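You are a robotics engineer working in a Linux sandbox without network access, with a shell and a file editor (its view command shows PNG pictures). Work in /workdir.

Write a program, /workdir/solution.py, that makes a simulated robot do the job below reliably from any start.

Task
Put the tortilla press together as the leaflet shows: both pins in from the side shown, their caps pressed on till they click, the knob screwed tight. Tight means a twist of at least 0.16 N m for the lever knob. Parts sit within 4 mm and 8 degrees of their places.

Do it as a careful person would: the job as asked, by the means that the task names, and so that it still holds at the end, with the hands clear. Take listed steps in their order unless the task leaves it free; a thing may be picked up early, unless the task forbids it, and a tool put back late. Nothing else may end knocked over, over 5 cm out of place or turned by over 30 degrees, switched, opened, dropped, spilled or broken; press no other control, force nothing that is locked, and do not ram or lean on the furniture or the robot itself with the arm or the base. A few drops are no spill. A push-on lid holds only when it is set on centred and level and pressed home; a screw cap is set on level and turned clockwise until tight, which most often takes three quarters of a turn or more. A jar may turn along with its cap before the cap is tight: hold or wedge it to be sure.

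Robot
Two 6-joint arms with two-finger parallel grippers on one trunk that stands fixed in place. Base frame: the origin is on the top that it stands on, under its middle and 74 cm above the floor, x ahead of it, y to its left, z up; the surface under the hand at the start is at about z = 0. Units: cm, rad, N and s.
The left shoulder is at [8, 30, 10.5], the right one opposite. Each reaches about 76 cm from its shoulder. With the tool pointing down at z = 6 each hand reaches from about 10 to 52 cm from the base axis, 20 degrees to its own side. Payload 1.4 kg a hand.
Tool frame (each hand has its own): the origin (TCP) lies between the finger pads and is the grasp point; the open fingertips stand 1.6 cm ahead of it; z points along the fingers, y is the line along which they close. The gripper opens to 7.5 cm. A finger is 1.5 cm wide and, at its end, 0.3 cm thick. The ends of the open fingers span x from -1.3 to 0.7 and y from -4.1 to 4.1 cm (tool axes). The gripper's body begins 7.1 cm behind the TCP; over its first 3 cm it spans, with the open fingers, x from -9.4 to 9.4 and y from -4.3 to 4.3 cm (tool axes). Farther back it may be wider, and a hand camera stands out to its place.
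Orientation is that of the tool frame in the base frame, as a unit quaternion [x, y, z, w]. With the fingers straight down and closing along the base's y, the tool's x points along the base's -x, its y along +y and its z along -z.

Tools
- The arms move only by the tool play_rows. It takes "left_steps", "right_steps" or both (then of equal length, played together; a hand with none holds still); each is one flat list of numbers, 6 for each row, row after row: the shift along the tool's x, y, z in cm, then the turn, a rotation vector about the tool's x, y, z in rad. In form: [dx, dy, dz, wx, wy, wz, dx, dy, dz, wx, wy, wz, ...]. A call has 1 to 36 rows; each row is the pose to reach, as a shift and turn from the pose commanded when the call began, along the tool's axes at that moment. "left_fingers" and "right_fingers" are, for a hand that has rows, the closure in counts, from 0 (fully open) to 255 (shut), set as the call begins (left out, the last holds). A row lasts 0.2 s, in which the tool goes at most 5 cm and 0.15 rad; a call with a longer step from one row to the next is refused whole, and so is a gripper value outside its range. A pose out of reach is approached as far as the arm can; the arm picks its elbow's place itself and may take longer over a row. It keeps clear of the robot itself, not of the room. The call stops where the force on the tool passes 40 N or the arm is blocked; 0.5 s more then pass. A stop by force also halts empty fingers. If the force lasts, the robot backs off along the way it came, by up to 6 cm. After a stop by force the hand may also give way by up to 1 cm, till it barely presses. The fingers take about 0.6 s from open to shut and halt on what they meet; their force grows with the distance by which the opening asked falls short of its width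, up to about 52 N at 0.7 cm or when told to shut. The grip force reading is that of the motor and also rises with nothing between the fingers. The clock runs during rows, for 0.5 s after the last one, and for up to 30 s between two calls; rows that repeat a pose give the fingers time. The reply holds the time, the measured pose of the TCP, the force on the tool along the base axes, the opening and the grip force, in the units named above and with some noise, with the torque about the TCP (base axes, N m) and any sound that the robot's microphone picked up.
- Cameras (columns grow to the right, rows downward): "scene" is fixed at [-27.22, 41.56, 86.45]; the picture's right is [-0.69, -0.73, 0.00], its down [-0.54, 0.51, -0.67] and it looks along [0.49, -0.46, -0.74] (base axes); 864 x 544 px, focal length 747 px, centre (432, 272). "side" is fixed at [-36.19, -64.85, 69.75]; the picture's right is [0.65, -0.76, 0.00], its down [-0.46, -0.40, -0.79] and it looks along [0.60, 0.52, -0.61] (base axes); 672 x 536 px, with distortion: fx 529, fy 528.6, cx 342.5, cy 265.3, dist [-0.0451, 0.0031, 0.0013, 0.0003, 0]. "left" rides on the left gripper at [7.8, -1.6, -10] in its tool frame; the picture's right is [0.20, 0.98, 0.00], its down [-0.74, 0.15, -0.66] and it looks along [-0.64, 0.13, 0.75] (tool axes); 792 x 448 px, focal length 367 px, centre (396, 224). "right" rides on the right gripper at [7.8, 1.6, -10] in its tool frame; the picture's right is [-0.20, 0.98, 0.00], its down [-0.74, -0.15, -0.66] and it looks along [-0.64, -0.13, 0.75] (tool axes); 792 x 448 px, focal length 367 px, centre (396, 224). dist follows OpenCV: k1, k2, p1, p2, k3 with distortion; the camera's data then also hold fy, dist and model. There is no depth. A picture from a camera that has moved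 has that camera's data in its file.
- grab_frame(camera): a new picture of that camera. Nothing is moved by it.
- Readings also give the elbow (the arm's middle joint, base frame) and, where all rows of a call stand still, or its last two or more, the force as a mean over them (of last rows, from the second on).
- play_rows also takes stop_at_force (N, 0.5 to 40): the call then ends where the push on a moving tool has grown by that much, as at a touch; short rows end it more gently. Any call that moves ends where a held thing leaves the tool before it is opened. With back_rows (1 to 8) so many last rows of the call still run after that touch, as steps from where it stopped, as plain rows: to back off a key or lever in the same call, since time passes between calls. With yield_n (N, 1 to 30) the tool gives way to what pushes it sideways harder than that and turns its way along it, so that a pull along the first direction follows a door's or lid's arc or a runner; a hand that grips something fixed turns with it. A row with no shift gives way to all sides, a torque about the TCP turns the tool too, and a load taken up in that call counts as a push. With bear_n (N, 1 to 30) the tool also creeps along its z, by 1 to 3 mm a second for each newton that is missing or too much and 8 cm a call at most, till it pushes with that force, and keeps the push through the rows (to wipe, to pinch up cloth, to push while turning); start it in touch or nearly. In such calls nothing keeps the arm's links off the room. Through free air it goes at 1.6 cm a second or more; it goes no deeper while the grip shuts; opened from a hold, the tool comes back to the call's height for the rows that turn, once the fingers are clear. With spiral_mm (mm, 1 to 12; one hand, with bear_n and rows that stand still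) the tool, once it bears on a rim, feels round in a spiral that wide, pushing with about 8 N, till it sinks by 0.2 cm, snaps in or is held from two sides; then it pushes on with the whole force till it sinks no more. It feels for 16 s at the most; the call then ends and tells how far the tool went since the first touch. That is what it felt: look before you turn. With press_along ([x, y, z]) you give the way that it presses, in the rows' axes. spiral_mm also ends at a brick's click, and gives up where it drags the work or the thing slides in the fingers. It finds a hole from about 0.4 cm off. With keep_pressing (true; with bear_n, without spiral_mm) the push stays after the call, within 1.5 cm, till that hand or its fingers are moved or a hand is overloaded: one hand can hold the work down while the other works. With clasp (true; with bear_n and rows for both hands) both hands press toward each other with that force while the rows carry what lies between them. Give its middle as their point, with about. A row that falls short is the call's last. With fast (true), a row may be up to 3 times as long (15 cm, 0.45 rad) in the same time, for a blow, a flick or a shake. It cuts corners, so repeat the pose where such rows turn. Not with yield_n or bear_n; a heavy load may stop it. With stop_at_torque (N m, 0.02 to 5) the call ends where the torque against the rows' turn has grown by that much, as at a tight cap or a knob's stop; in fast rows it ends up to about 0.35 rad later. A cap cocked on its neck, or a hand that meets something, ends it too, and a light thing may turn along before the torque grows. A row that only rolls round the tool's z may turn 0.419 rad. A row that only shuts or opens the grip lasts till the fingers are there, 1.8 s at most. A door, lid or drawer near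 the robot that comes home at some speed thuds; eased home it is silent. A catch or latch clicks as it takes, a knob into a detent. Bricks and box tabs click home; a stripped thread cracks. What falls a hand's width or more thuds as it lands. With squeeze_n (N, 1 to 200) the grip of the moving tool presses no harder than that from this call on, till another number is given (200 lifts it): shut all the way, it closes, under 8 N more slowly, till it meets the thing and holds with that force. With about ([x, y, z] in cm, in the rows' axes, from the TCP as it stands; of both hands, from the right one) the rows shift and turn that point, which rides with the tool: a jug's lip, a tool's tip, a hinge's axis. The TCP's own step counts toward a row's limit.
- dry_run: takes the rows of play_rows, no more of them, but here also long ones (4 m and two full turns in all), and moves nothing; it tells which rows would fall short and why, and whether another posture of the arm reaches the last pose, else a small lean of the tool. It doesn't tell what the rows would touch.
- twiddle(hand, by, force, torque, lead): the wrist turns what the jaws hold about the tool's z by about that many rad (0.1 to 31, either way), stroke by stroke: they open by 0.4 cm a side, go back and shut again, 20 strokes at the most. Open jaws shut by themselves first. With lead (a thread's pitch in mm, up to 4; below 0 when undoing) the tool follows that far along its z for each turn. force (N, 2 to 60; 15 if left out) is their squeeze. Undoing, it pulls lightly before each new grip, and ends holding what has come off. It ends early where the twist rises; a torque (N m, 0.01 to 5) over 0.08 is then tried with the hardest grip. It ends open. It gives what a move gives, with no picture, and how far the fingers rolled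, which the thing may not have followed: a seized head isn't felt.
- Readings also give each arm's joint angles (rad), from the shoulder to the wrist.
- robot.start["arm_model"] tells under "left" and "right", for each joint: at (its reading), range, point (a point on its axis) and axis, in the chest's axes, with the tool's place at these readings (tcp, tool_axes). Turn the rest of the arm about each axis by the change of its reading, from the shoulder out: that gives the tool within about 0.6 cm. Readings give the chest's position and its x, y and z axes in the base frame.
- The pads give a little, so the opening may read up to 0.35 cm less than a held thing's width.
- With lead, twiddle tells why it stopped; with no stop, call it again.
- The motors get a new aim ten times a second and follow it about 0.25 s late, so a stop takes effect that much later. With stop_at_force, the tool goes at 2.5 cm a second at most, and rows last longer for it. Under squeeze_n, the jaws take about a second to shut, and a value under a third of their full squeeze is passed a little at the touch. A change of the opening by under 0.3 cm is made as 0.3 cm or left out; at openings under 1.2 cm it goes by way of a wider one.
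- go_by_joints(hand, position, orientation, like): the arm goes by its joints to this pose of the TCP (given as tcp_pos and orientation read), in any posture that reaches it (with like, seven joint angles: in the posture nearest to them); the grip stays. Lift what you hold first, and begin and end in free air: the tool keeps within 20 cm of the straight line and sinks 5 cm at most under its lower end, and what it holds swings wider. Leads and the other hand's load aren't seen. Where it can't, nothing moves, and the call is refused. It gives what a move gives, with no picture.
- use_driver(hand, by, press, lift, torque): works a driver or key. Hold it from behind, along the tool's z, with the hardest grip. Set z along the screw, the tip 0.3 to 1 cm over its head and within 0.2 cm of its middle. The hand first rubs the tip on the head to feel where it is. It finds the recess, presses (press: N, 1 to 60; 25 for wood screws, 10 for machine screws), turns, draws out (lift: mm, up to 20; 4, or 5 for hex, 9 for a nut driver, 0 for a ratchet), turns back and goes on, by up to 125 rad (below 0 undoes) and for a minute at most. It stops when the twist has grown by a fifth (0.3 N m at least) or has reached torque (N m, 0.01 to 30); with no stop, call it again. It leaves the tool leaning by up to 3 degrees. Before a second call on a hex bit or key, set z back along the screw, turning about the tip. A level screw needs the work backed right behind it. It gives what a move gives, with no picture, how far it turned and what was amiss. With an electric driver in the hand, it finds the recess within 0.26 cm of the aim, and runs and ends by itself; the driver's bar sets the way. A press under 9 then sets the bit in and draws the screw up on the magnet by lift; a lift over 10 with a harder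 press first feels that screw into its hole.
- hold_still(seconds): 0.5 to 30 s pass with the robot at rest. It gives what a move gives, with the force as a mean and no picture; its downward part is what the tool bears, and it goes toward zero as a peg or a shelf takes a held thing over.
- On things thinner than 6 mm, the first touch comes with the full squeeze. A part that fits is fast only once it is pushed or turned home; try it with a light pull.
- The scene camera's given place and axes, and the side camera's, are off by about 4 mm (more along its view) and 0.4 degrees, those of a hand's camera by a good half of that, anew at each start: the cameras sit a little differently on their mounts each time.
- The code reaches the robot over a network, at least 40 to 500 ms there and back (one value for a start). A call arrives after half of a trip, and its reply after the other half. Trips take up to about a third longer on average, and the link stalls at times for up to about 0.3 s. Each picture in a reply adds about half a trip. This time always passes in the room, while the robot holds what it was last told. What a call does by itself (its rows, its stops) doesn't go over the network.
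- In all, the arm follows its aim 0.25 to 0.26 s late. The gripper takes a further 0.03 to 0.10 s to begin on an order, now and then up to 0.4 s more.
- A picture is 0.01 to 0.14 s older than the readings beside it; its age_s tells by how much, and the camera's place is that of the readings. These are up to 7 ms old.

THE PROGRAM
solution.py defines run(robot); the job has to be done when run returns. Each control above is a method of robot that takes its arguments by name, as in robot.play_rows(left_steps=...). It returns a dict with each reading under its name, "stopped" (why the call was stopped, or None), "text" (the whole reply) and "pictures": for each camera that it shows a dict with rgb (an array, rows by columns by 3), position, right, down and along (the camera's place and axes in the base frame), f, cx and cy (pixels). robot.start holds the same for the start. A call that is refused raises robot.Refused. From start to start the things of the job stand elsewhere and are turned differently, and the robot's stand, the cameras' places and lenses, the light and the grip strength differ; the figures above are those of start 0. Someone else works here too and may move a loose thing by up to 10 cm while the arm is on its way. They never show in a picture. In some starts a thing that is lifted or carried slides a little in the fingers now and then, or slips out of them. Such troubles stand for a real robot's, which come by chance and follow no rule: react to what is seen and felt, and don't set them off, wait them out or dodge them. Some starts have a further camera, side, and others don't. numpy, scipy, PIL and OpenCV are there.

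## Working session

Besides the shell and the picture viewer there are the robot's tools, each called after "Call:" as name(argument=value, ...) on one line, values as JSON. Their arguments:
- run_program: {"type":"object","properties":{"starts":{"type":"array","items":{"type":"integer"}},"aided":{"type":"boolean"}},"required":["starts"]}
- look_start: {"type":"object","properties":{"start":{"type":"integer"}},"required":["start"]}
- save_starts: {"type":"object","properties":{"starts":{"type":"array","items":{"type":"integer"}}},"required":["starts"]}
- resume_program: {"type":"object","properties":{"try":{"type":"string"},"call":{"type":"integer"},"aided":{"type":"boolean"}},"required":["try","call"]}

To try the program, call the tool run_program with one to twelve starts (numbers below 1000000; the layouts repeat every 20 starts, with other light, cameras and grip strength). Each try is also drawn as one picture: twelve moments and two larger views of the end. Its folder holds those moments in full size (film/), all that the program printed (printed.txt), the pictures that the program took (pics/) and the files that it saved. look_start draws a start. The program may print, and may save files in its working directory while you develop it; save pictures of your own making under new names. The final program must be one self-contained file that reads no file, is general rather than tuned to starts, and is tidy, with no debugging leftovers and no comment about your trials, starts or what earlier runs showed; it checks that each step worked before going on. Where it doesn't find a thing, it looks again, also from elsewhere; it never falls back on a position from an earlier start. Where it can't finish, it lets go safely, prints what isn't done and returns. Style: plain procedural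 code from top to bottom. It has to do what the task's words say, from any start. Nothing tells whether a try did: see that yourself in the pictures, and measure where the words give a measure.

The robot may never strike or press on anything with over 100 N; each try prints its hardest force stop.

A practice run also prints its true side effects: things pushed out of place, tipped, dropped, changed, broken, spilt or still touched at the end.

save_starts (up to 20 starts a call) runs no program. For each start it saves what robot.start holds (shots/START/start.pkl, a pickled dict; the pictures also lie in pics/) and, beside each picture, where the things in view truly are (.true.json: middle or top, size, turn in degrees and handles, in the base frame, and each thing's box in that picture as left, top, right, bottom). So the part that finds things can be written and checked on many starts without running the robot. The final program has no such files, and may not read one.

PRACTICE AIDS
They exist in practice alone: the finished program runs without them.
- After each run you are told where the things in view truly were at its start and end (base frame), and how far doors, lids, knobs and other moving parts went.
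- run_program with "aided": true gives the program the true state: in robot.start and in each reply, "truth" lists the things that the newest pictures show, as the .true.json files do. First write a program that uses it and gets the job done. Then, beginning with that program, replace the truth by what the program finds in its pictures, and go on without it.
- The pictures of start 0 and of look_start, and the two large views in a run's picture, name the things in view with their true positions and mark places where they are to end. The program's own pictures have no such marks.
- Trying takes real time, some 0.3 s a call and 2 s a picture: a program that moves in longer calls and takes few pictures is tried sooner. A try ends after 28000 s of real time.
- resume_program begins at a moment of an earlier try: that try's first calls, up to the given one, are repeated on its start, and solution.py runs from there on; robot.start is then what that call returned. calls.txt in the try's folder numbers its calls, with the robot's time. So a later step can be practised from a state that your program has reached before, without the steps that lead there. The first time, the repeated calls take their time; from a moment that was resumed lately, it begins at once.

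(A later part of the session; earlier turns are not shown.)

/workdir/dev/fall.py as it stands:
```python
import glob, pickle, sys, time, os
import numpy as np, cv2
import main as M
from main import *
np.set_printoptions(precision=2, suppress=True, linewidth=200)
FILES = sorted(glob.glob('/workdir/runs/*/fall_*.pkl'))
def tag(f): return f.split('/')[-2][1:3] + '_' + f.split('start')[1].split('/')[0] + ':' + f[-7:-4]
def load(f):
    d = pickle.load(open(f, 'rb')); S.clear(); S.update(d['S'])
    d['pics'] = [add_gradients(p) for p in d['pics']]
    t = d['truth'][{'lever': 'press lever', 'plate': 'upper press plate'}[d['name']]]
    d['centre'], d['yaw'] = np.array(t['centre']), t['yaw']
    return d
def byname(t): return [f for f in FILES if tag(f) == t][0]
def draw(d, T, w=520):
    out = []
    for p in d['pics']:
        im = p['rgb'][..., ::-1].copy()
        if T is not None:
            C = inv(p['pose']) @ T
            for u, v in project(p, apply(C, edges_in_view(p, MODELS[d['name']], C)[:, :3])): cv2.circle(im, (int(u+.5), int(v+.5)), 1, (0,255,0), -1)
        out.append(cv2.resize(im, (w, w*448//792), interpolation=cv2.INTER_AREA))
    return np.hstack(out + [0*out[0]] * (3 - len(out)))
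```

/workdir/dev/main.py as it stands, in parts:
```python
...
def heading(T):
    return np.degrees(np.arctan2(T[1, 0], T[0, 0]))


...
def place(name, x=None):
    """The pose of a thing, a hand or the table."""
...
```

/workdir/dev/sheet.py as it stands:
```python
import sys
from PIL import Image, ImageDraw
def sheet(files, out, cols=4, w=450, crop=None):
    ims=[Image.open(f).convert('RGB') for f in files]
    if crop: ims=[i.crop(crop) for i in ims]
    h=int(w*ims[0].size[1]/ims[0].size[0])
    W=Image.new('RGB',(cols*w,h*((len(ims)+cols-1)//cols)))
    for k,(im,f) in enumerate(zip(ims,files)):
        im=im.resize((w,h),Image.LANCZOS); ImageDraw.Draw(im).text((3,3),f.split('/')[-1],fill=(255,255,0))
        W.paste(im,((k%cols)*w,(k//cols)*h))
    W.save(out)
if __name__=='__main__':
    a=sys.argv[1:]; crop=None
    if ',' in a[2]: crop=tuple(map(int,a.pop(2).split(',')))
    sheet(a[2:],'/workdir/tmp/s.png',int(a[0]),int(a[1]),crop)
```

Call:
run_program(starts=[1,2,5,7,10,14,16,19], aided=true)

```text
start 1: the program ran to its end; ended at 1462 s after 551 calls; force stops 0; side effects: tp lever is still touched; picture: runs/025_start1/film.png
truly, at the start (base frame, cm): press base middle [26.8, 8.5, 3.9], turned 87.0 degrees; upper press plate middle [37.1, 36.6, 2.0], turned 36.0 degrees; press lever middle [34.9, -13.2, 1.9], turned -93.0 degrees; hinge pin middle [39.3, -24.9, 1.3], turned -104.0 degrees; hinge pin middle [45.3, -25.2, 1.3], turned -104.0 degrees; lever knob middle [20.3, -28.1, 2.3], turned -108.0 degrees; pin cap middle [22.6, 38.0, 1.3], turned 178.0 degrees; pin cap middle [23.2, 31.6, 1.3], turned 178.0 degrees; blue lever tray middle [35.0, -20.2, 0.8], turned -93.0 degrees; blue plate tray middle [34.4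, 40.2, 0.8], turned -85.0 degrees; yellow t-shirt middle [34.8, -48.0, 3.9], its own corners (two of the hem, then the upper outer ends) [[34.1, -52.9, 0.6], [35.8, -48.4, 0.5], [42.9, -42.7, 0.5], [24.2, -49.7, 0.5]], the middle of its top edge [33.8, -43.8, 1.1], 18% lying open; blue washing basket middle [34.2, -48.0, 3.5], turned -90.0 degrees; green dish towel middle [58.8, -48.4, 2.2], its own corners [[67.5, -41.9, 0.5], [50.7, -39.2, 0.5], [50.3, -53.8, 0.5], [67.5, -56.2, 0.5]], 25% lying open; grey linen basket middle [58.9, -48.0, 2.3], turned -90.0 degrees; press leaflet middle [63.8, 10.0, 13.3], turned -90.0 degrees; pink washing basket middle [34.2, 68.0, 3.5], turned -90.0 degrees
truly, at the end (base frame, cm): press base middle [27.0, 4.8, 3.9], turned -90.0 degrees; upper press plate middle [25.4, 4.7, 4.0], turned -90.0 degrees; press lever middle [33.2, -20.7, 6.3], turned -130.0 degrees; hinge pin middle [39.3, -24.7, 1.3], turned -118.0 degrees; hinge pin middle [45.6, -25.0, 1.3], turned -2.0 degrees; lever knob middle [20.3, -28.0, 2.3], turned -108.0 degrees; pin cap middle [21.5, 38.1, 1.3], turned -180.0 degrees; pin cap middle [22.6, 31.5, 1.3], turned 178.0 degrees; blue lever tray middle [35.1, -20.0, 0.8], turned -92.0 degrees; blue plate tray middle [34.4, 40.2, 0.8], turned -85.0 degrees; yellow t-shirt middle [34.8, -48.0, 3.9], its own corners (two of the hem, then the upper outer ends) [[34.1, -52.9, 0.6], [35.8, -48.4, 0.5], [42.9, -42.7, 0.5], [24.2, -49.7, 0.5]], the middle of its top edge [33.8, -43.8, 1.1], 18% lying open; blue washing basket middle [34.2, -48.0, 3.5], turned -90.0 degrees; grey linen basket middle [58.9, -48.0, 2.3], turned -90.0 degrees; green dish towel middle [58.8, -48.4, 2.2], its own corners [[67.5, -41.9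, 0.5], [50.7, -39.2, 0.5], [50.3, -53.8, 0.5], [67.5, -56.2, 0.5]], 25% lying open; teal t-shirt middle [33.9, 68.7, 4.0], its own corners (two of the hem, then the upper outer ends) [[34.1, 60.9, 0.5], [33.9, 67.4, 0.5], [43.0, 73.5, 0.5], [26.0, 62.9, 0.5]], the middle of its top edge [35.5, 76.0, 1.6], 18% lying open; pink washing basket middle [34.2, 68.0, 3.5], turned -90.0 degrees
Trouble (fit the plate): the plate and the base were not seen together
Trouble (drop): the lever slipped out of the right hand
Trouble (drop): the lever slipped out of the right hand
Trouble (drop): the lever slipped out of the right hand
Trouble (drop): the lever slipped out of the right hand
Trouble (drop): the lever slipped out of the right hand

start 2: the program ran to its end; ended at 1295 s after 501 calls; force stops 0; side effects: tp lever is still touched; picture: runs/025_start2/film.png
truly, at the start (base frame, cm): press base middle [24.9, 1.1, 3.9], turned -76.0 degrees; upper press plate middle [38.1, 29.5, 2.0], turned -138.0 degrees; press lever middle [34.8, -24.0, 1.9], turned -88.0 degrees; hinge pin middle [40.2, -35.3, 1.3], turned -100.0 degrees; hinge pin middle [46.2, -35.1, 1.3], turned -100.0 degrees; lever knob middle [21.7, -42.8, 2.3], turned 47.0 degrees; pin cap middle [22.7, 28.2, 1.3], turned 175.0 degrees; pin cap middle [23.1, 21.7, 1.3], turned 175.0 degrees; blue plate tray middle [34.6, 29.9, 0.8], turned -87.0 degrees; blue lever tray middle [35.5, -31.0, 0.8], turned -88.0 degrees; yellow t-shirt middle [34.8, -58.0, 3.9], its own corners (two of the hem, then the upper outer ends) [[34.1, -62.9, 0.6], [35.8, -58.4, 0.5], [42.9, -52.7, 0.5], [24.2, -59.7, 0.5]], the middle of its top edge [33.8, -53.8, 1.1], 18% lying open; pink washing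 basket middle [34.2, 58.0, 3.5], turned -90.0 degrees; teal t-shirt middle [33.9, 58.7, 4.0], its own corners (two of the hem, then the upper outer ends) [[34.1, 50.9, 0.5], [33.9, 57.4, 0.5], [43.0, 63.5, 0.5], [26.0, 52.9, 0.5]], the middle of its top edge [35.5, 66.0, 1.6], 18% lying open; blue washing basket middle [34.2, -58.0, 3.5], turned -90.0 degrees; orange napkin middle [58.6, 58.0, 2.0], its own corners [[50.4, 63.6, 0.5], [53.0, 50.0, 0.5], [64.2, 49.1, 2.7], [67.5, 66.1, 2.2]], 31% lying open; white linen basket middle [58.9, 58.0, 2.3], turned -90.0 degrees
truly, at the end (base frame, cm): press base middle [27.5, 0.9, 3.9], turned -90.0 degrees; upper press plate middle [25.9, 0.8, 4.0], turned -90.0 degrees; press lever middle [35.5, -32.3, 6.6], turned -105.0 degrees; hinge pin middle [40.2, -35.3, 1.3], turned -104.0 degrees; hinge pin middle [46.1, -35.1, 1.3], turned -99.0 degrees; lever knob middle [21.8, -42.9, 2.3], turned 47.0 degrees; pin cap middle [22.7, 28.2, 1.3], turned 175.0 degrees; pin cap middle [23.1, 21.7, 1.3], turned 175.0 degrees; blue lever tray middle [35.5, -31.1, 0.8], turned -88.0 degrees; blue plate tray middle [34.6, 29.9, 0.8], turned -87.0 degrees; yellow t-shirt middle [34.8, -58.0, 3.9], its own corners (two of the hem, then the upper outer ends) [[34.1, -62.9, 0.6], [35.8, -58.4, 0.5], [42.9, -52.7, 0.5], [24.2, -59.7, 0.5]], the middle of its top edge [33.8, -53.8, 1.1], 18% lying open; blue washing basket middle [34.2, -58.0, 3.5], turned -90.0 degrees; teal t-shirt middle [33.9, 58.7, 4.0], its own corners (two of the hem, then the upper outer ends) [[34.1, 50.9, 0.5], [33.9, 57.4, 0.5], [43.0, 63.5, 0.5], [26.0, 52.9, 0.5]], the middle of its top edge [35.5, 66.0, 1.6], 18% lying open; pink washing basket middle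 [34.2, 58.0, 3.5], turned -90.0 degrees; grey linen basket middle [58.9, -58.0, 2.3], turned -90.0 degrees; green dish towel middle [58.8, -58.4, 2.2], its own corners [[67.5, -51.9, 0.5], [50.7, -49.2, 0.5], [50.3, -63.8, 0.5], [67.5, -66.2, 0.5]], 25% lying open
Trouble (drop): the lever slipped out of the right hand
Trouble (drop): the lever slipped out of the right hand
Trouble (drop): the lever slipped out of the right hand
Trouble (drop): the lever slipped out of the right hand
Trouble (drop): the lever slipped out of the right hand
Trouble (pick): the fingers met something at the lever

start 5: the program ran to its end; ended at 1165 s after 458 calls; force stops 0; side effects: none; picture: runs/025_start5/film.png
truly, at the start (base frame, cm): press base middle [29.4, -4.6, 3.9], turned -75.0 degrees; upper press plate middle [41.4, 21.5, 2.0], turned 14.0 degrees; press lever middle [35.7, -27.5, 1.9], turned -90.0 degrees; hinge pin middle [40.7, -39.0, 1.3], turned -102.0 degrees; hinge pin middle [46.7, -39.0, 1.3], turned -102.0 degrees; lever knob middle [21.1, -42.5, 2.3], turned 31.0 degrees; pin cap middle [24.2, 23.5, 1.3], turned 172.0 degrees; pin cap middle [24.2, 17.0, 1.3], turned 172.0 degrees; blue plate tray middle [36.2, 24.5, 0.8], turned -90.0 degrees; blue lever tray middle [36.2, -34.5, 0.8], turned -90.0 degrees; teal t-shirt middle [33.9, 53.7, 4.0], its own corners (two of the hem, then the upper outer ends) [[34.1, 45.9, 0.5], [33.9, 52.4, 0.5], [43.0, 58.5, 0.5], [26.0, 47.9, 0.5]], the middle of its top edge [35.5, 61.0, 1.6], 18% lying open; pink washing basket middle [34.2, 53.0, 3.5], turned -90.0 degrees; orange napkin middle [58.6, 53.0, 2.0], its own corners [[50.4, 58.6, 0.5], [53.0, 45.0, 0.5], [64.2, 44.1, 2.7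], [67.5, 61.1, 2.2]], 31% lying open; white linen basket middle [58.9, 53.0, 2.3], turned -90.0 degrees; press leaflet middle [63.8, -5.0, 13.3], turned -90.0 degrees; yellow t-shirt middle [34.8, -63.0, 3.9], its own corners (two of the hem, then the upper outer ends) [[34.1, -67.9, 0.6], [35.8, -63.4, 0.5], [42.9, -57.7, 0.5], [24.2, -64.7, 0.5]], the middle of its top edge [33.8, -58.8, 1.1], 18% lying open
truly, at the end (base frame, cm): press base middle [27.5, -0.7, 3.9], turned -92.0 degrees; upper press plate middle [25.9, -0.4, 4.0], turned -90.0 degrees; press lever middle [31.3, -10.2, 1.5], turned -77.0 degrees; hinge pin middle [40.7, -38.9, 1.3], turned -102.0 degrees; hinge pin middle [46.7, -38.9, 1.3], turned -102.0 degrees; lever knob middle [21.1, -42.5, 2.3], turned 31.0 degrees; pin cap middle [24.2, 23.4, 1.3], turned 172.0 degrees; pin cap middle [24.2, 16.9, 1.3], turned 172.0 degrees; blue lever tray middle [36.2, -34.5, 0.8], turned -90.0 degrees; blue plate tray middle [36.2, 24.5, 0.8], turned -90.0 degrees; yellow t-shirt middle [34.8, -63.0, 3.9], its own corners (two of the hem, then the upper outer ends) [[34.1, -67.9, 0.6], [35.8, -63.4, 0.5], [42.9, -57.7, 0.5], [24.2, -64.7, 0.5]], the middle of its top edge [33.8, -58.8, 1.1], 18% lying open; blue washing basket middle [34.2, -63.0, 3.5], turned -90.0 degrees; press leaflet middle [63.8, -5.0, 13.3], turned -90.0 degrees
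Trouble (drop): the lever slipped out of the right hand
Trouble (drop): the lever slipped out of the right hand
Trouble (drop): the lever slipped out of the right hand
Trouble (drop): the lever slipped out of the right hand
Trouble (drop): the lever slipped out of the right hand
Trouble (pick): the fingers met something at the lever
Trouble (drop): the lever slipped out of the right hand
Trouble (pick): the fingers met something at the lever
Trouble (pick): the fingers met something at the lever
Trouble (pick): the fingers met something at the lever
Trouble (pick): the fingers met something at the lever

start 7: the program ran to its end; ended at 1383 s after 502 calls; force stops 0; side effects: tp lever is still touched; picture: runs/025_start7/film.png
truly, at the start (base frame, cm): press base middle [33.3, 1.0, 3.9], turned -117.0 degrees; upper press plate middle [40.5, 30.1, 2.0], turned -158.0 degrees; press lever middle [35.7, -22.5, 1.9], turned -90.0 degrees; hinge pin middle [40.7, -34.0, 1.3], turned -102.0 degrees; hinge pin middle [46.7, -34.0, 1.3], turned -102.0 degrees; lever knob middle [23.7, -34.5, 2.3], turned 18.0 degrees; pin cap middle [24.2, 28.5, 1.3], turned 172.0 degrees; pin cap middle [24.2, 22.0, 1.3], turned 172.0 degrees; blue plate tray middle [36.2, 29.5, 0.8], turned -90.0 degrees; blue lever tray middle [36.2, -29.5, 0.8], turned -90.0 degrees; yellow t-shirt middle [34.8, -58.0, 3.9], its own corners (two of the hem, then the upper outer ends) [[34.1, -62.9, 0.6], [35.8, -58.4, 0.5], [42.9, -52.7, 0.5], [24.2, -59.7, 0.5]], the middle of its top edge [33.8, -53.8, 1.1], 18% lying open; pink washing basket middle [34.2, 58.0, 3.5], turned -90.0 degrees; teal t-shirt middle [33.9, 58.7, 4.0], its own corners (two of the hem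, then the upper outer ends) [[34.1, 50.9, 0.5], [33.9, 57.4, 0.5], [43.0, 63.5, 0.5], [26.0, 52.9, 0.5]], the middle of its top edge [35.5, 66.0, 1.6], 18% lying open; blue washing basket middle [34.2, -58.0, 3.5], turned -90.0 degrees; orange napkin middle [58.6, 58.0, 2.0], its own corners [[50.4, 63.6, 0.5], [53.0, 50.0, 0.5], [64.2, 49.1, 2.7], [67.5, 66.1, 2.2]], 31% lying open; white linen basket middle [58.9, 58.0, 2.3], turned -90.0 degrees
truly, at the end (base frame, cm): press base middle [29.1, -0.4, 3.9], turned -91.0 degrees; upper press plate middle [27.5, -0.4, 4.0], turned -90.0 degrees; press lever middle [38.8, -26.8, 6.7], turned -135.0 degrees; hinge pin middle [41.2, -33.9, 1.3], turned 2.0 degrees; hinge pin middle [46.7, -34.0, 1.3], turned -102.0 degrees; lever knob middle [23.7, -34.5, 2.3], turned 18.0 degrees; pin cap middle [24.2, 28.5, 1.3], turned 172.0 degrees; pin cap middle [24.2, 22.0, 1.3], turned 172.0 degrees; blue lever tray middle [36.2, -29.5, 0.8], turned -90.0 degrees; blue plate tray middle [36.2, 29.5, 0.8], turned -90.0 degrees; teal t-shirt middle [33.9, 58.7, 4.0], its own corners (two of the hem, then the upper outer ends) [[34.1, 50.9, 0.5], [33.9, 57.4, 0.5], [43.0, 63.5, 0.5], [26.0, 52.9, 0.5]], the middle of its top edge [35.5, 66.0, 1.6], 18% lying open; pink washing basket middle [34.2, 58.0, 3.5], turned -90.0 degrees; yellow t-shirt middle [34.8, -58.0, 3.9], its own corners (two of the hem, then the upper outer ends) [[34.1, -62.9, 0.6], [35.8, -58.4, 0.5], [42.9, -52.7, 0.5], [24.2, -59.7, 0.5]], the middle of its top edge [33.8, -53.8, 1.1], 18% lying open; blue washing basket middle [34.2, -58.0, 3.5], turned -90.0 degrees; press leaflet middle [63.8, 0.0, 13.3], turned -90.0 degrees; grey linen basket middle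 [58.9, -58.0, 2.3], turned -90.0 degrees
Trouble (drop): the lever slipped out of the right hand
Trouble (drop): the lever slipped out of the right hand
Trouble (drop): the lever slipped out of the right hand
Trouble (drop): the lever slipped out of the right hand
Trouble (pick): the lever slipped out of the right hand
Trouble (pick): the lever slipped out of the right hand
Trouble (drop): the lever slipped out of the right hand
Trouble (drop): the lever slipped out of the right hand
Trouble (drop): the lever slipped out of the right hand

start 10: the program ran to its end; ended at 1119 s after 369 calls; force stops 0; side effects: none; picture: runs/025_start10/film.png
truly, at the start (base frame, cm): press base middle [28.7, 7.3, 3.9], turned 78.0 degrees; upper press plate middle [41.2, 36.6, 2.0], turned 1.0 degrees; press lever middle [34.8, -13.7, 1.9], turned -92.0 degrees; hinge pin middle [39.4, -25.3, 1.3], turned -104.0 degrees; hinge pin middle [45.4, -25.5, 1.3], turned -104.0 degrees; lever knob middle [22.3, -24.1, 2.3], turned 175.0 degrees; pin cap middle [24.2, 38.5, 1.3], turned 172.0 degrees; pin cap middle [24.2, 32.0, 1.3], turned 172.0 degrees; blue plate tray middle [36.2, 39.5, 0.8], turned -90.0 degrees; blue lever tray middle [35.0, -20.7, 0.8], turned -92.0 degrees; yellow t-shirt middle [34.8, -48.0, 3.9], its own corners (two of the hem, then the upper outer ends) [[34.1, -52.9, 0.6], [35.8, -48.4, 0.5], [42.9, -42.7, 0.5], [24.2, -49.7, 0.5]], the middle of its top edge [33.8, -43.8, 1.1], 18% lying open; blue washing basket middle [34.2, -48.0, 3.5], turned -90.0 degrees; green dish towel middle [58.8, -48.4, 2.2], its own corners [[67.5, -41.9, 0.5], [50.7, -39.2, 0.5], [50.3, -53.8, 0.5], [67.5, -56.2, 0.5]], 25% lying open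; grey linen basket middle [58.9, -48.0, 2.3], turned -90.0 degrees; press leaflet middle [63.8, 10.0, 13.3], turned -90.0 degrees; pink washing basket middle [34.2, 68.0, 3.5], turned -90.0 degrees
truly, at the end (base frame, cm): press base middle [30.1, -1.3, 3.9], turned -50.0 degrees; upper press plate middle [31.5, -3.8, 4.0], turned -68.0 degrees; press lever middle [27.9, -3.5, 5.5], turned -62.0 degrees; hinge pin middle [41.4, -28.9, 1.3], turned -98.0 degrees; hinge pin middle [47.4, -28.6, 1.3], turned -98.0 degrees; lever knob middle [24.4, -29.4, 2.3], turned -180.0 degrees; pin cap middle [24.2, 38.4, 1.3], turned 172.0 degrees; pin cap middle [24.2, 31.9, 1.3], turned 172.0 degrees; blue lever tray middle [36.7, -24.6, 0.8], turned -88.0 degrees; yellow t-shirt middle [35.0, -48.3, 3.9], its own corners (two of the hem, then the upper outer ends) [[34.4, -53.2, 0.6], [36.0, -48.6, 0.5], [43.0, -42.8, 0.5], [24.4, -50.1, 0.5]], the middle of its top edge [33.9, -44.1, 1.1], 19% lying open; blue washing basket middle [34.4, -48.3, 3.5], turned -89.0 degrees; blue plate tray middle [36.2, 39.5, 0.8], turned -90.0 degrees; green dish towel middle [58.8, -48.4, 2.2], its own corners [[67.5, -41.9, 0.5], [50.7, -39.2, 0.5], [50.3, -53.8, 0.5], [67.5, -56.2, 0.5]], 25% lying open; grey linen basket middle [58.9, -48.0, 2.3], turned -90.0 degrees; press leaflet middle [63.8, 10.0, 13.3], turned -90.0 degrees
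Trouble (drop): the lever slipped out of the right hand
Trouble (drop): the lever slipped out of the right hand
Trouble (drop): the lever slipped out of the right hand
Trouble (pick): the fingers met something at the lever
Trouble (pick): the fingers met something at the lever
Trouble (pick): the lever was not found
Trouble (pick): the fingers met something at the lever

start 14: the program ran to its end; ended at 1162 s after 481 calls; force stops 0; side effects: tp lever is still touched; picture: runs/025_start14/film.png
truly, at the start (base frame, cm): press base middle [28.4, -0.8, 3.9], turned 77.0 degrees; upper press plate middle [39.4, 33.1, 2.0], turned 0.0 degrees; press lever middle [34.8, -24.8, 1.9], turned -92.0 degrees; hinge pin middle [39.2, -36.5, 1.3], turned -104.0 degrees; hinge pin middle [45.2, -36.8, 1.3], turned -104.0 degrees; lever knob middle [23.4, -41.5, 2.3], turned 88.0 degrees; pin cap middle [24.2, 28.5, 1.3], turned 171.0 degrees; pin cap middle [24.2, 22.0, 1.3], turned 171.0 degrees; blue plate tray middle [36.2, 29.5, 0.8], turned -90.0 degrees; blue lever tray middle [34.9, -31.9, 0.8], turned -92.0 degrees; yellow t-shirt middle [34.8, -58.0, 3.9], its own corners (two of the hem, then the upper outer ends) [[34.1, -62.9, 0.6], [35.8, -58.4, 0.5], [42.9, -52.7, 0.5], [24.2, -59.7, 0.5]], the middle of its top edge [33.8, -53.8, 1.1], 18% lying open; pink washing basket middle [34.2, 58.0, 3.5], turned -90.0 degrees; teal t-shirt middle [33.9, 58.7, 4.0], its own corners (two of the hem, then the upper outer ends) [[34.1, 50.9, 0.5], [33.9, 57.4, 0.5], [43.0, 63.5, 0.5], [26.0, 52.9, 0.5]], the middle of its top edge [35.5, 66.0, 1.6], 18% lying open; blue washing basket middle [34.2, -58.0, 3.5], turned -90.0 degrees; orange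 napkin middle [58.6, 58.0, 2.0], its own corners [[50.4, 63.6, 0.5], [53.0, 50.0, 0.5], [64.2, 49.1, 2.7], [67.5, 66.1, 2.2]], 31% lying open; white linen basket middle [58.9, 58.0, 2.3], turned -90.0 degrees
truly, at the end (base frame, cm): press base middle [28.6, 0.2, 3.9], turned -84.0 degrees; upper press plate middle [27.0, 0.0, 4.0], turned -84.0 degrees; press lever middle [34.0, -26.1, 5.7], turned -91.0 degrees; hinge pin middle [39.2, -36.5, 1.3], turned -104.0 degrees; hinge pin middle [45.4, -36.8, 1.3], turned 7.0 degrees; lever knob middle [23.4, -41.5, 2.3], turned 88.0 degrees; pin cap middle [24.2, 28.4, 1.3], turned 172.0 degrees; pin cap middle [24.2, 21.9, 1.3], turned 172.0 degrees; blue lever tray middle [34.9, -31.9, 0.8], turned -92.0 degrees; blue plate tray middle [36.2, 29.5, 0.8], turned -90.0 degrees; teal t-shirt middle [33.9, 58.7, 4.0], its own corners (two of the hem, then the upper outer ends) [[34.1, 50.9, 0.5], [33.9, 57.4, 0.5], [43.0, 63.5, 0.5], [26.0, 52.9, 0.5]], the middle of its top edge [35.5, 66.0, 1.6], 18% lying open; pink washing basket middle [34.2, 58.0, 3.5], turned -90.0 degrees; yellow t-shirt middle [34.8, -58.0, 3.9], its own corners (two of the hem, then the upper outer ends) [[34.1, -62.9, 0.6], [35.8, -58.4, 0.5], [42.9, -52.7, 0.5], [24.2, -59.7, 0.5]], the middle of its top edge [33.8, -53.8, 1.1], 18% lying open; blue washing basket middle [34.2, -58.0, 3.5], turned -90.0 degrees; press leaflet middle [63.8, 0.0, 13.3], turned -90.0 degrees; grey linen basket middle [58.9, -58.0, 2.3], turned -90.0 degrees
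Trouble (drop): the lever slipped out of the right hand
Trouble (drop): the lever slipped out of the right hand
Trouble (pick): the lever was not where it had been seen
Trouble (drop): the lever slipped out of the right hand
Trouble (drop): the lever slipped out of the right hand
Trouble (drop): the lever slipped out of the right hand
Trouble (drop): the lever slipped out of the right hand

start 16: the program ran to its end; ended at 1052 s after 429 calls; force stops 0; side effects: tp lever is still touched; picture: runs/025_start16/film.png
truly, at the start (base frame, cm): press base middle [23.7, 4.6, 3.9], turned 6.0 degrees; upper press plate middle [39.6, 39.3, 2.0], turned 61.0 degrees; press lever middle [34.7, -18.0, 1.9], turned -92.0 degrees; hinge pin middle [39.2, -29.6, 1.3], turned -104.0 degrees; hinge pin middle [45.2, -29.9, 1.3], turned -104.0 degrees; lever knob middle [21.2, -28.2, 2.3], turned -125.0 degrees; pin cap middle [24.2, 33.5, 1.3], turned 171.0 degrees; pin cap middle [24.2, 27.0, 1.3], turned 171.0 degrees; blue plate tray middle [36.2, 34.5, 0.8], turned -90.0 degrees; blue lever tray middle [34.8, -25.0, 0.8], turned -92.0 degrees; yellow t-shirt middle [34.8, -53.0, 3.9], its own corners (two of the hem, then the upper outer ends) [[34.1, -57.9, 0.6], [35.8, -53.4, 0.5], [42.9, -47.7, 0.5], [24.2, -54.7, 0.5]], the middle of its top edge [33.8, -48.8, 1.1], 18% lying open; blue washing basket middle [34.2, -53.0, 3.5], turned -90.0 degrees; green dish towel middle [58.8, -53.4, 2.2], its own corners [[67.5, -46.9, 0.5], [50.7, -44.2, 0.5], [50.3, -58.8, 0.5], [67.5, -61.2, 0.5]], 25% lying open; grey linen basket middle [58.9, -53.0, 2.3], turned -90.0 degrees; press leaflet middle [63.8, 5.0, 13.3], turned -90.0 degrees;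 pink washing basket middle [34.2, 63.0, 3.5], turned -90.0 degrees
truly, at the end (base frame, cm): press base middle [29.3, 0.7, 3.9], turned -89.0 degrees; upper press plate middle [27.7, 0.7, 4.0], turned -89.0 degrees; press lever middle [34.1, -15.8, 5.6], turned -87.0 degrees; hinge pin middle [39.2, -29.6, 1.3], turned -105.0 degrees; hinge pin middle [45.2, -29.9, 1.3], turned -104.0 degrees; lever knob middle [21.2, -28.2, 2.3], turned -125.0 degrees; pin cap middle [24.2, 33.4, 1.3], turned 172.0 degrees; pin cap middle [24.2, 26.9, 1.3], turned 172.0 degrees; blue lever tray middle [34.9, -25.0, 0.8], turned -92.0 degrees; blue plate tray middle [36.2, 34.5, 0.8], turned -90.0 degrees; teal t-shirt middle [33.9, 63.7, 4.0], its own corners (two of the hem, then the upper outer ends) [[34.1, 55.9, 0.5], [33.9, 62.4, 0.5], [43.0, 68.5, 0.5], [26.0, 57.9, 0.5]], the middle of its top edge [35.5, 71.0, 1.6], 18% lying open; pink washing basket middle [34.2, 63.0, 3.5], turned -90.0 degrees; press leaflet middle [63.8, 5.0, 13.3], turned -90.0 degrees; yellow t-shirt middle [34.8, -53.0, 3.9], its own corners (two of the hem, then the upper outer ends) [[34.1, -57.9, 0.6], [35.8, -53.4, 0.5], [42.9, -47.7, 0.5], [24.2, -54.7, 0.5]], the middle of its top edge [33.8, -48.8, 1.1], 18% lying open; blue washing basket middle [34.2, -53.0, 3.5], turned -90.0 degrees; orange napkin middle [58.6, 63.0, 2.0], its own corners [[50.4, 68.6, 0.5], [53.0, 55.0, 0.5], [64.2, 54.1, 2.7], [67.5, 71.1, 2.2]], 31% lying open
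Trouble (pick): the lever was not where it had been seen
Trouble (drop): the lever slipped out of the right hand
Trouble (pick): the grip on the lever failed
Trouble (drop): the lever slipped out of the right hand
Trouble (drop): the lever slipped out of the right hand
Trouble (drop): the lever slipped out of the right hand
Trouble (drop): the lever slipped out of the right hand
Trouble (drop): the lever slipped out of the right hand
Trouble (drop): the lever slipped out of the right hand
Trouble (drop): the lever slipped out of the right hand

start 19: the program ran to its end; ended at 1157 s after 452 calls; force stops 0; side effects: tp lever is still touched; picture: runs/025_start19/film.png
truly, at the start (base frame, cm): press base middle [37.6, -0.1, 3.9], turned -56.0 degrees; upper press plate middle [40.3, 31.5, 2.0], turned -90.0 degrees; press lever middle [34.8, -23.5, 1.9], turned -88.0 degrees; hinge pin middle [40.1, -34.8, 1.3], turned -100.0 degrees; hinge pin middle [46.1, -34.6, 1.3], turned -99.0 degrees; lever knob middle [19.9, -36.4, 2.3], turned 82.0 degrees; pin cap middle [24.2, 28.5, 1.3], turned 172.0 degrees; pin cap middle [24.2, 22.0, 1.3], turned 172.0 degrees; blue plate tray middle [36.2, 29.5, 0.8], turned -90.0 degrees; blue lever tray middle [35.4, -30.5, 0.8], turned -88.0 degrees; yellow t-shirt middle [34.8, -58.0, 3.9], its own corners (two of the hem, then the upper outer ends) [[34.1, -62.9, 0.6], [35.8, -58.4, 0.5], [42.9, -52.7, 0.5], [24.2, -59.7, 0.5]], the middle of its top edge [33.8, -53.8, 1.1], 18% lying open; pink washing basket middle [34.2, 58.0, 3.5], turned -90.0 degrees; teal t-shirt middle [33.9, 58.7, 4.0], its own corners (two of the hem, then the upper outer ends) [[34.1, 50.9, 0.5], [33.9, 57.4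, 0.5], [43.0, 63.5, 0.5], [26.0, 52.9, 0.5]], the middle of its top edge [35.5, 66.0, 1.6], 18% lying open; blue washing basket middle [34.2, -58.0, 3.5], turned -90.0 degrees; orange napkin middle [58.6, 58.0, 2.0], its own corners [[50.4, 63.6, 0.5], [53.0, 50.0, 0.5], [64.2, 49.1, 2.7], [67.5, 66.1, 2.2]], 31% lying open; white linen basket middle [58.9, 58.0, 2.3], turned -90.0 degrees
truly, at the end (base frame, cm): press base middle [27.9, -2.7, 3.9], turned -91.0 degrees; upper press plate middle [26.4, -2.7, 4.0], turned -91.0 degrees; press lever middle [27.0, -2.3, 11.1], turned -92.0 degrees; hinge pin middle [40.1, -34.8, 1.3], turned -101.0 degrees; hinge pin middle [46.4, -34.7, 1.3], turned -104.0 degrees; lever knob middle [19.9, -36.4, 2.3], turned 82.0 degrees; pin cap middle [24.2, 28.5, 1.3], turned 172.0 degrees; pin cap middle [24.2, 22.0, 1.3], turned 172.0 degrees; blue plate tray middle [36.2, 29.5, 0.8], turned -90.0 degrees; teal t-shirt middle [33.9, 58.7, 4.0], its own corners (two of the hem, then the upper outer ends) [[34.1, 50.9, 0.5], [33.9, 57.4, 0.5], [43.0, 63.5, 0.5], [26.0, 52.9, 0.5]], the middle of its top edge [35.5, 66.0, 1.6], 18% lying open; pink washing basket middle [34.2, 58.0, 3.5], turned -90.0 degrees; blue lever tray middle [35.4, -30.5, 0.8], turned -88.0 degrees; press leaflet middle [63.8, 0.0, 13.3], turned -90.0 degrees; orange napkin middle [58.6, 58.0, 2.0], its own corners [[50.4, 63.6, 0.5], [53.0, 50.0, 0.5], [64.2, 49.1, 2.7], [67.5, 66.1, 2.2]], 31% lying open; white linen basket middle [58.9, 58.0, 2.3], turned -90.0 degrees
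Trouble (drop): the lever slipped out of the right hand
Trouble (pick): the grip on the lever failed
Trouble (drop): the lever slipped out of the right hand
Trouble (drop): the lever slipped out of the right hand
Trouble (drop): the lever slipped out of the right hand
Trouble (drop): the lever slipped out of the right hand
Trouble (drop): the lever slipped out of the right hand
Trouble (drop): the lever slipped out of the right hand
Trouble (pick): the lever slipped out of the right hand
Trouble (drop): the lever slipped out of the right hand
```

```bash
cd /workdir; for d in runs/025_*; do echo -n "$d: "; grep -c "DROP lever" $d/log.txt | tr '\n' ' '; grep -E "HELD|GAVE" $d/log.txt | awk '{if ($3=="HELD") printf "%s/%d ", $7, $11-$13; else printf "GAVEUP"}'; echo; done; for s in 5 10; do echo == $s; n=$(grep "DROP lever" runs/025_start$s/log.txt | tail -1 | cut -d' ' -f1); awk -v n=$n '$1>=n' runs/025_start$s/log.txt | sed -E 's/ +/ /g' | grep -vE "fingers (right|left)|KEEP" | cut -c1-150 | head -32; done
```

```text
runs/025_start1: 5 0/0 0/0 0/0 0/0 0/0 0/0 
runs/025_start10: 3 0/0 0/0 0/0 GAVEUP
runs/025_start14: 6 0/0 0/0 1/-1 0/-1 0/0 0/0 0/-1 
runs/025_start16: 8 1/0 1/0 0/1 0/1 0/0 0/0 0/0 0/1 0/0 
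runs/025_start19: 8 0/0 1/0 0/0 0/1 0/0 0/0 0/0 1/0 0/0 
runs/025_start2: 5 0/0 0/0 0/0 0/0 0/0 1/0 
runs/025_start5: 6 0/0 0/0 0/0 0/0 0/0 1/0 GAVEUP
runs/025_start7: 6 0/0 0/0 0/0 0/0 2/0 0/0 0/0 0/0 
== 5
353 842s play ['right'] {} ['head pan, tilt: [-0.218, 1.031]']
353 842s DROP lever 0.66 47.87 [4.59 -7.53 10.19]
355 844s play ['right'] {'right_fingers': 255} ['head pan, tilt: [-0.218, 1.031]']
355 844s TROUBLE the lever slipped out of the right hand
356 845s play ['left', 'right'] {} ['head pan, tilt: [-0.218, 1.031]']
357 848s play ['right'] {} ['head pan, tilt: [-0.218, 1.031]']
358 852s play ['left'] {} ['head pan, tilt: [-0.218, 1.031]']
359 852s obs p90 l base 0.63/0.63 sur 1 d 0.15 0.2 r 27 err[0.65 -0.32 0.05] yaw 0.4
360 857s play ['left'] {} ['head pan, tilt: [-0.218, 1.031]']
361 860s play ['right'] {} ['head pan, tilt: [-0.218, 1.031]']
362 861s play ['right'] {'right_fingers': 0} ['head pan, tilt: [-0.218, 1.031]']
364 870s play ['right'] {} ['head pan, tilt: [-0.218, 1.031]']
365 871s play ['right'] {} ['head pan, tilt: [-0.218, 1.031]']
367 874s play ['right'] {} ['head pan, tilt: [-0.218, 1.031]']
368 874s fell 0.64 [42.86 -7.90 0.75] [-0.01 -0.04 1.00] 12.80
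368 874s obs p93 r lever 0.66/0.66 sur 0 d 0.01 0.2 r 30 err[0.54 -0.17 -0.13] yaw -0.3
368 874s relocate left -6.89 0 [26.13 -16.32 0.95] 0.00
369 896s play ['right'] {} ['head pan, tilt: [-0.218, 1.031]']
370 898s play ['left'] {'left_fingers': 119} ['head pan, tilt: [-0.218, 1.031]']
371 902s play ['left'] {} ['head pan, tilt: [-0.218, 1.031]']
372 905s play ['left'] {} ['head pan, tilt: [-0.218, 1.031]']
373 905s obs p94 l lever 0.64/0.69 sur 4 d 0.30 0.8 r 20 err[0.55 -0.19 -0.16] yaw 0.1
374 908s play ['left'] {'stop_at_force': 12} ['head pan, tilt: [-0.218, 1.031]']
375 908s obs p95 l lever 0.64/0.64 sur 6 d 0.48 0.2 r 17 err[0.55 -0.14 -0.06] yaw 0.1
376 911s play ['left'] {'stop_at_force': 12} ['head pan, tilt: [-0.218, 1.031]']
377 914s play ['left'] {} ['head pan, tilt: [-0.218, 1.031]']
378 916s play ['left'] {} ['head pan, tilt: [-0.218, 1.031]']
379 919s play ['left'] {} ['head pan, tilt: [-0.218, 1.031]']
380 922s play ['left'] {} ['head pan, tilt: [-0.218, 1.031]']
381 924s play ['left'] {} ['head pan, tilt: [-0.218, 1.031]']
381 924s TROUBLE the fingers met something at the lever
382 925s play ['left', 'right'] {} ['head pan, tilt: [-0.218, 1.031]']
== 10
215 554s DROP lever 0.63 49.19 [-7.32 0.81 10.17]
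217 557s TROUBLE the lever slipped out of the right hand
221 565s obs p62 l base 0.52/0.52 sur 1 d 0.22 0.4 r 27 err[-0.17 -0.68 0.05] yaw -0.3
229 589s fell 0.59 [29.56 10.88 3.90] [-0.08 0.05 1.00] 33.73
229 589s obs p65 r lever 0.58/0.58 sur 4 d 0.18 2.1 r 24 err[-0.41 -0.66 -0.03] yaw -0.3
232 610s obs p66 r lever 0.55/0.56 sur 3 d 0.36 0.7 r 18 err[-0.34 -0.67 0.03] yaw -0.5
234 613s obs p67 r lever 0.59/0.60 sur 3 d 0.14 0.6 r 16 err[-0.30 -0.69 0.03] yaw -0.5
240 629s TROUBLE the fingers met something at the lever
244 638s obs p68 l base 0.17/0.41 UNSEEN sur 6 d 0.47 0.7 r 28 err[-0.28 2.02 0.05] yaw -21.3
253 663s fell 0.57 [36.59 1.70 3.50] [-0.09 -0.03 1.00] 8.28
253 663s obs p71 r lever 0.50/0.50 sur 8 d 0.37 2.8 r 24 err[-0.30 -0.87 -0.12] yaw -0.3
253 663s relocate right -13.58 0 [35.64 -13.97 1.35] -15.00
256 684s obs p72 r lever 0.57/0.57 sur 3 d 0.35 0.9 r 20 err[-0.23 -0.85 -0.11] yaw -0.7
258 687s obs p73 r lever 0.56/0.56 sur 4 d 0.16 0.3 r 17 err[-0.26 -0.83 -0.13] yaw -0.7
264 703s TROUBLE the fingers met something at the lever
268 712s obs p74 l base 0.13/0.14 UNSEEN sur 1 d 0.12 0.2 r 28 err[-1.68 4.82 0.04] yaw -39.3
277 737s fell 0.41 [37.37 0.85 3.71] [-0.10 -0.06 0.99] 27.54
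289 778s fell 0.30 [53.68 -5.25 2.15] [-0.04 0.13 0.99] -86.78
296 813s fell 0.51 [37.53 0.81 3.74] [-0.10 -0.07 0.99] 27.42
306 856s fell 0.31 [52.62 -2.75 2.32] [-0.04 0.61 -0.79] 91.64
325 943s fell 0.32 [18.94 25.12 2.78] [-0.01 -0.18 -0.98] -90.91
327 970s TROUBLE the lever was not found
330 979s obs p102 l base 0.13/0.16 UNSEEN sur 2 d 0.18 0.2 r 27 err[-1.68 4.82 0.04] yaw -39.3
338 1004s fell 0.51 [37.83 0.89 3.62] [-0.09 -0.07 0.99] 27.20
350 1049s fell 0.32 [40.12 -1.22 5.66] [-0.02 -0.12 0.99] 21.49
357 1082s fell 0.54 [37.41 0.80 3.65] [-0.11 -0.07 0.99] 27.51
357 1082s obs p115 r lever 0.51/0.51 sur 0 d 0.01 0.6 r 24 err[-0.43 -0.83 -0.14] yaw -0.4
360 1102s obs p116 r lever 0.59/0.59 sur 2 d 0.36 0.8 r 18 err[-0.36 -0.81 -0.09] yaw -0.7
362 1104s obs p117 r lever 0.58/0.58 sur 1 d 0.08 0.1 r 16 err[-0.36 -0.78 -0.07] yaw -0.7
363 1108s play ['right'] {'stop_at_force': 12} ["stopped in row 2 (right hand): the force on the tool changed by as much as was asked; the commanded p
365 1111s TROUBLE the fingers met something at the lever
369 1118s obs p118 l base 0.12/0.17 UNSEEN sur 5 d 0.56 0.8 r 28 err[-1.68 4.81 0.04] yaw -39.3
```

```bash
cd /workdir; ls runs/025_start10/pics | sed -n '1,3p'; ls runs/025_start10 | head -20 | tr '\n' ' '; sed -n '234,241p' runs/025_start10/calls.txt | cut -c1-200; python3 dev/sheet.py 3 520 runs/025_start10/pics/*{066,067,071}_right.png runs/025_start5/pics/*093_right.png runs/025_start5/pics/*{094,095}_left.png
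```

```text
000_left.json
000_left.png
000_right.json
calls.txt ck_001.pkl ck_034.pkl ck_053.pkl ck_094.pkl fall_041.pkl fall_046.pkl fall_053.pkl fall_058.pkl fall_065.pkl fall_071.pkl fall_077.pkl fall_084.pkl fall_087.pkl fall_091.pkl fall_100.pkl fall_105.pkl fall_112.pkl fall_115.pkl film 234 612.9 s grab_frame
235 615.3 s play_rows
236 618.3 s play_rows
237 621.4 s play_rows
238 624.4 s play_rows
239 627.5 s play_rows
240 629.1 s play_rows
241 630.6 s play_rowsTraceback (most recent call last):
  File "/workdir/dev/sheet.py", line 15, in <module>
    sheet(a[2:],'/workdir/tmp/s.png',int(a[0]),int(a[1]),crop)
    ~~~~~^^^^^^^^^^^^^^^^^^^^^^^^^^^^^^^^^^^^^^^^^^^^^^^^^^^^^
  File "/workdir/dev/sheet.py", line 4, in sheet
    ims=[Image.open(f).convert('RGB') for f in files]
         ~~~~~~~~~~^^^
    fp = builtins.open(filename, "rb")
FileNotFoundError: [Errno 2] No such file or directory: 'runs/025_start10/pics/*066_right.png'
```

View /workdir/tmp/s.png

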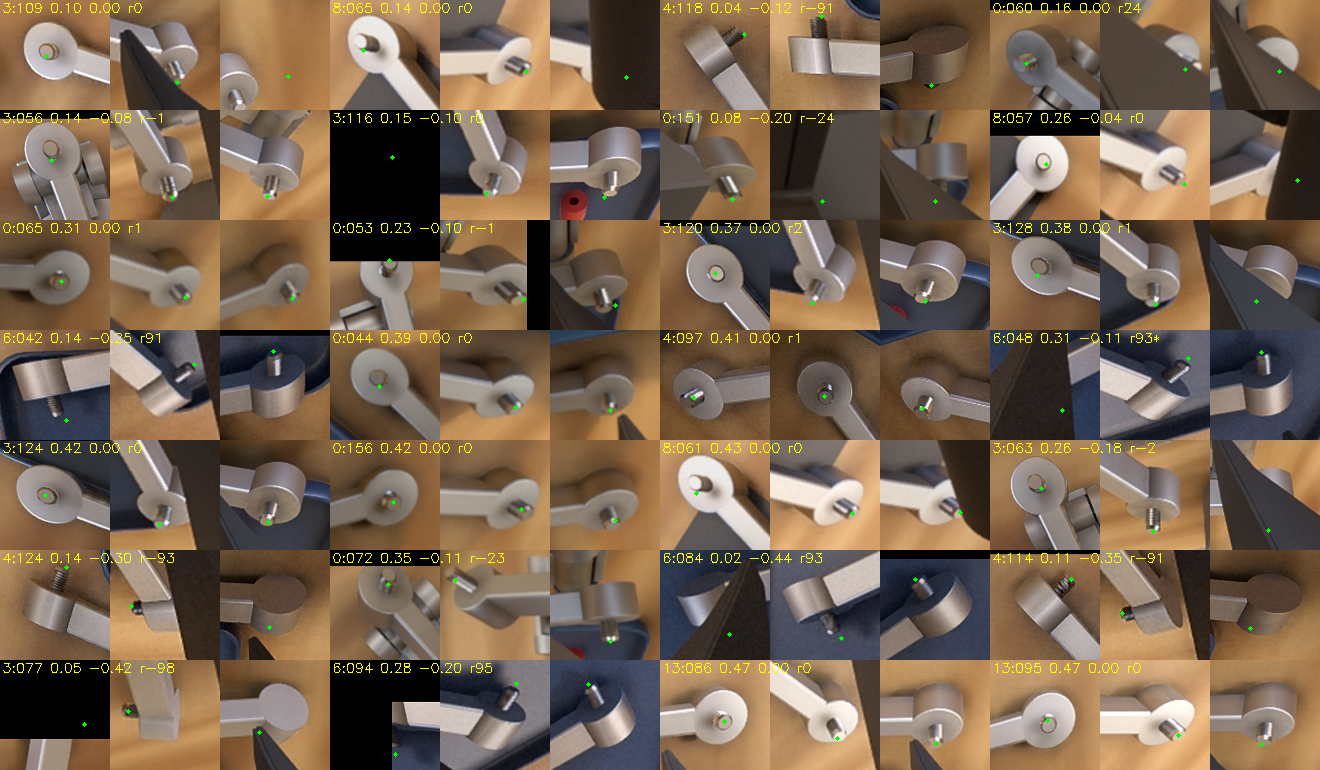

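```bash
cd /workdir; ls runs/025_start10/pics/*.png | wc -l; ls runs/025_start10/pics/*.png | tail -4; cd dev; cat > g6.py <<'E'
from fall import *
ims = []
for t in sys.argv[1:]:
    d = load(byname(t)); ims.append(draw(d, None, 440)); print(t, place('base')[:3, 3], heading(place('base')), d['centre'], d['yaw'], d['truth']['press base']['centre'], d['truth']['press base']['yaw'])
cv2.imwrite('../tmp/s.png', np.vstack(ims))
E
python3 g6.py 25_10:065 25_10:071 25_10:077 25_5:093
```

```text
122
runs/025_start10/pics/404_right.png
runs/025_start10/pics/407_right.png
runs/025_start10/pics/409_right.png
runs/025_start10/pics/416_left.png
25_10:065 [28.29  3.51  0.05] 0.7333436953998774 [20.6  5.3  5.6] -56.0 [28.6, 4.2, 3.9] -89.0
25_10:071 [28.28  3.51  0.05] 0.7183439534982765 [25.7  0.9  5.5] -81.0 [28.7, 1.5, 3.9] -68.0
25_10:077 [28.29  3.52  0.04] 0.7079341609966738 [27.9 -3.5  5.5] -62.0 [30.1, -1.3, 3.9] -50.0
25_5:093 [28.01 -1.03  0.05] -1.552943644924734 [ 31.3 -10.2   1.5] -77.0 [27.5, -0.7, 3.9] -92.0
```

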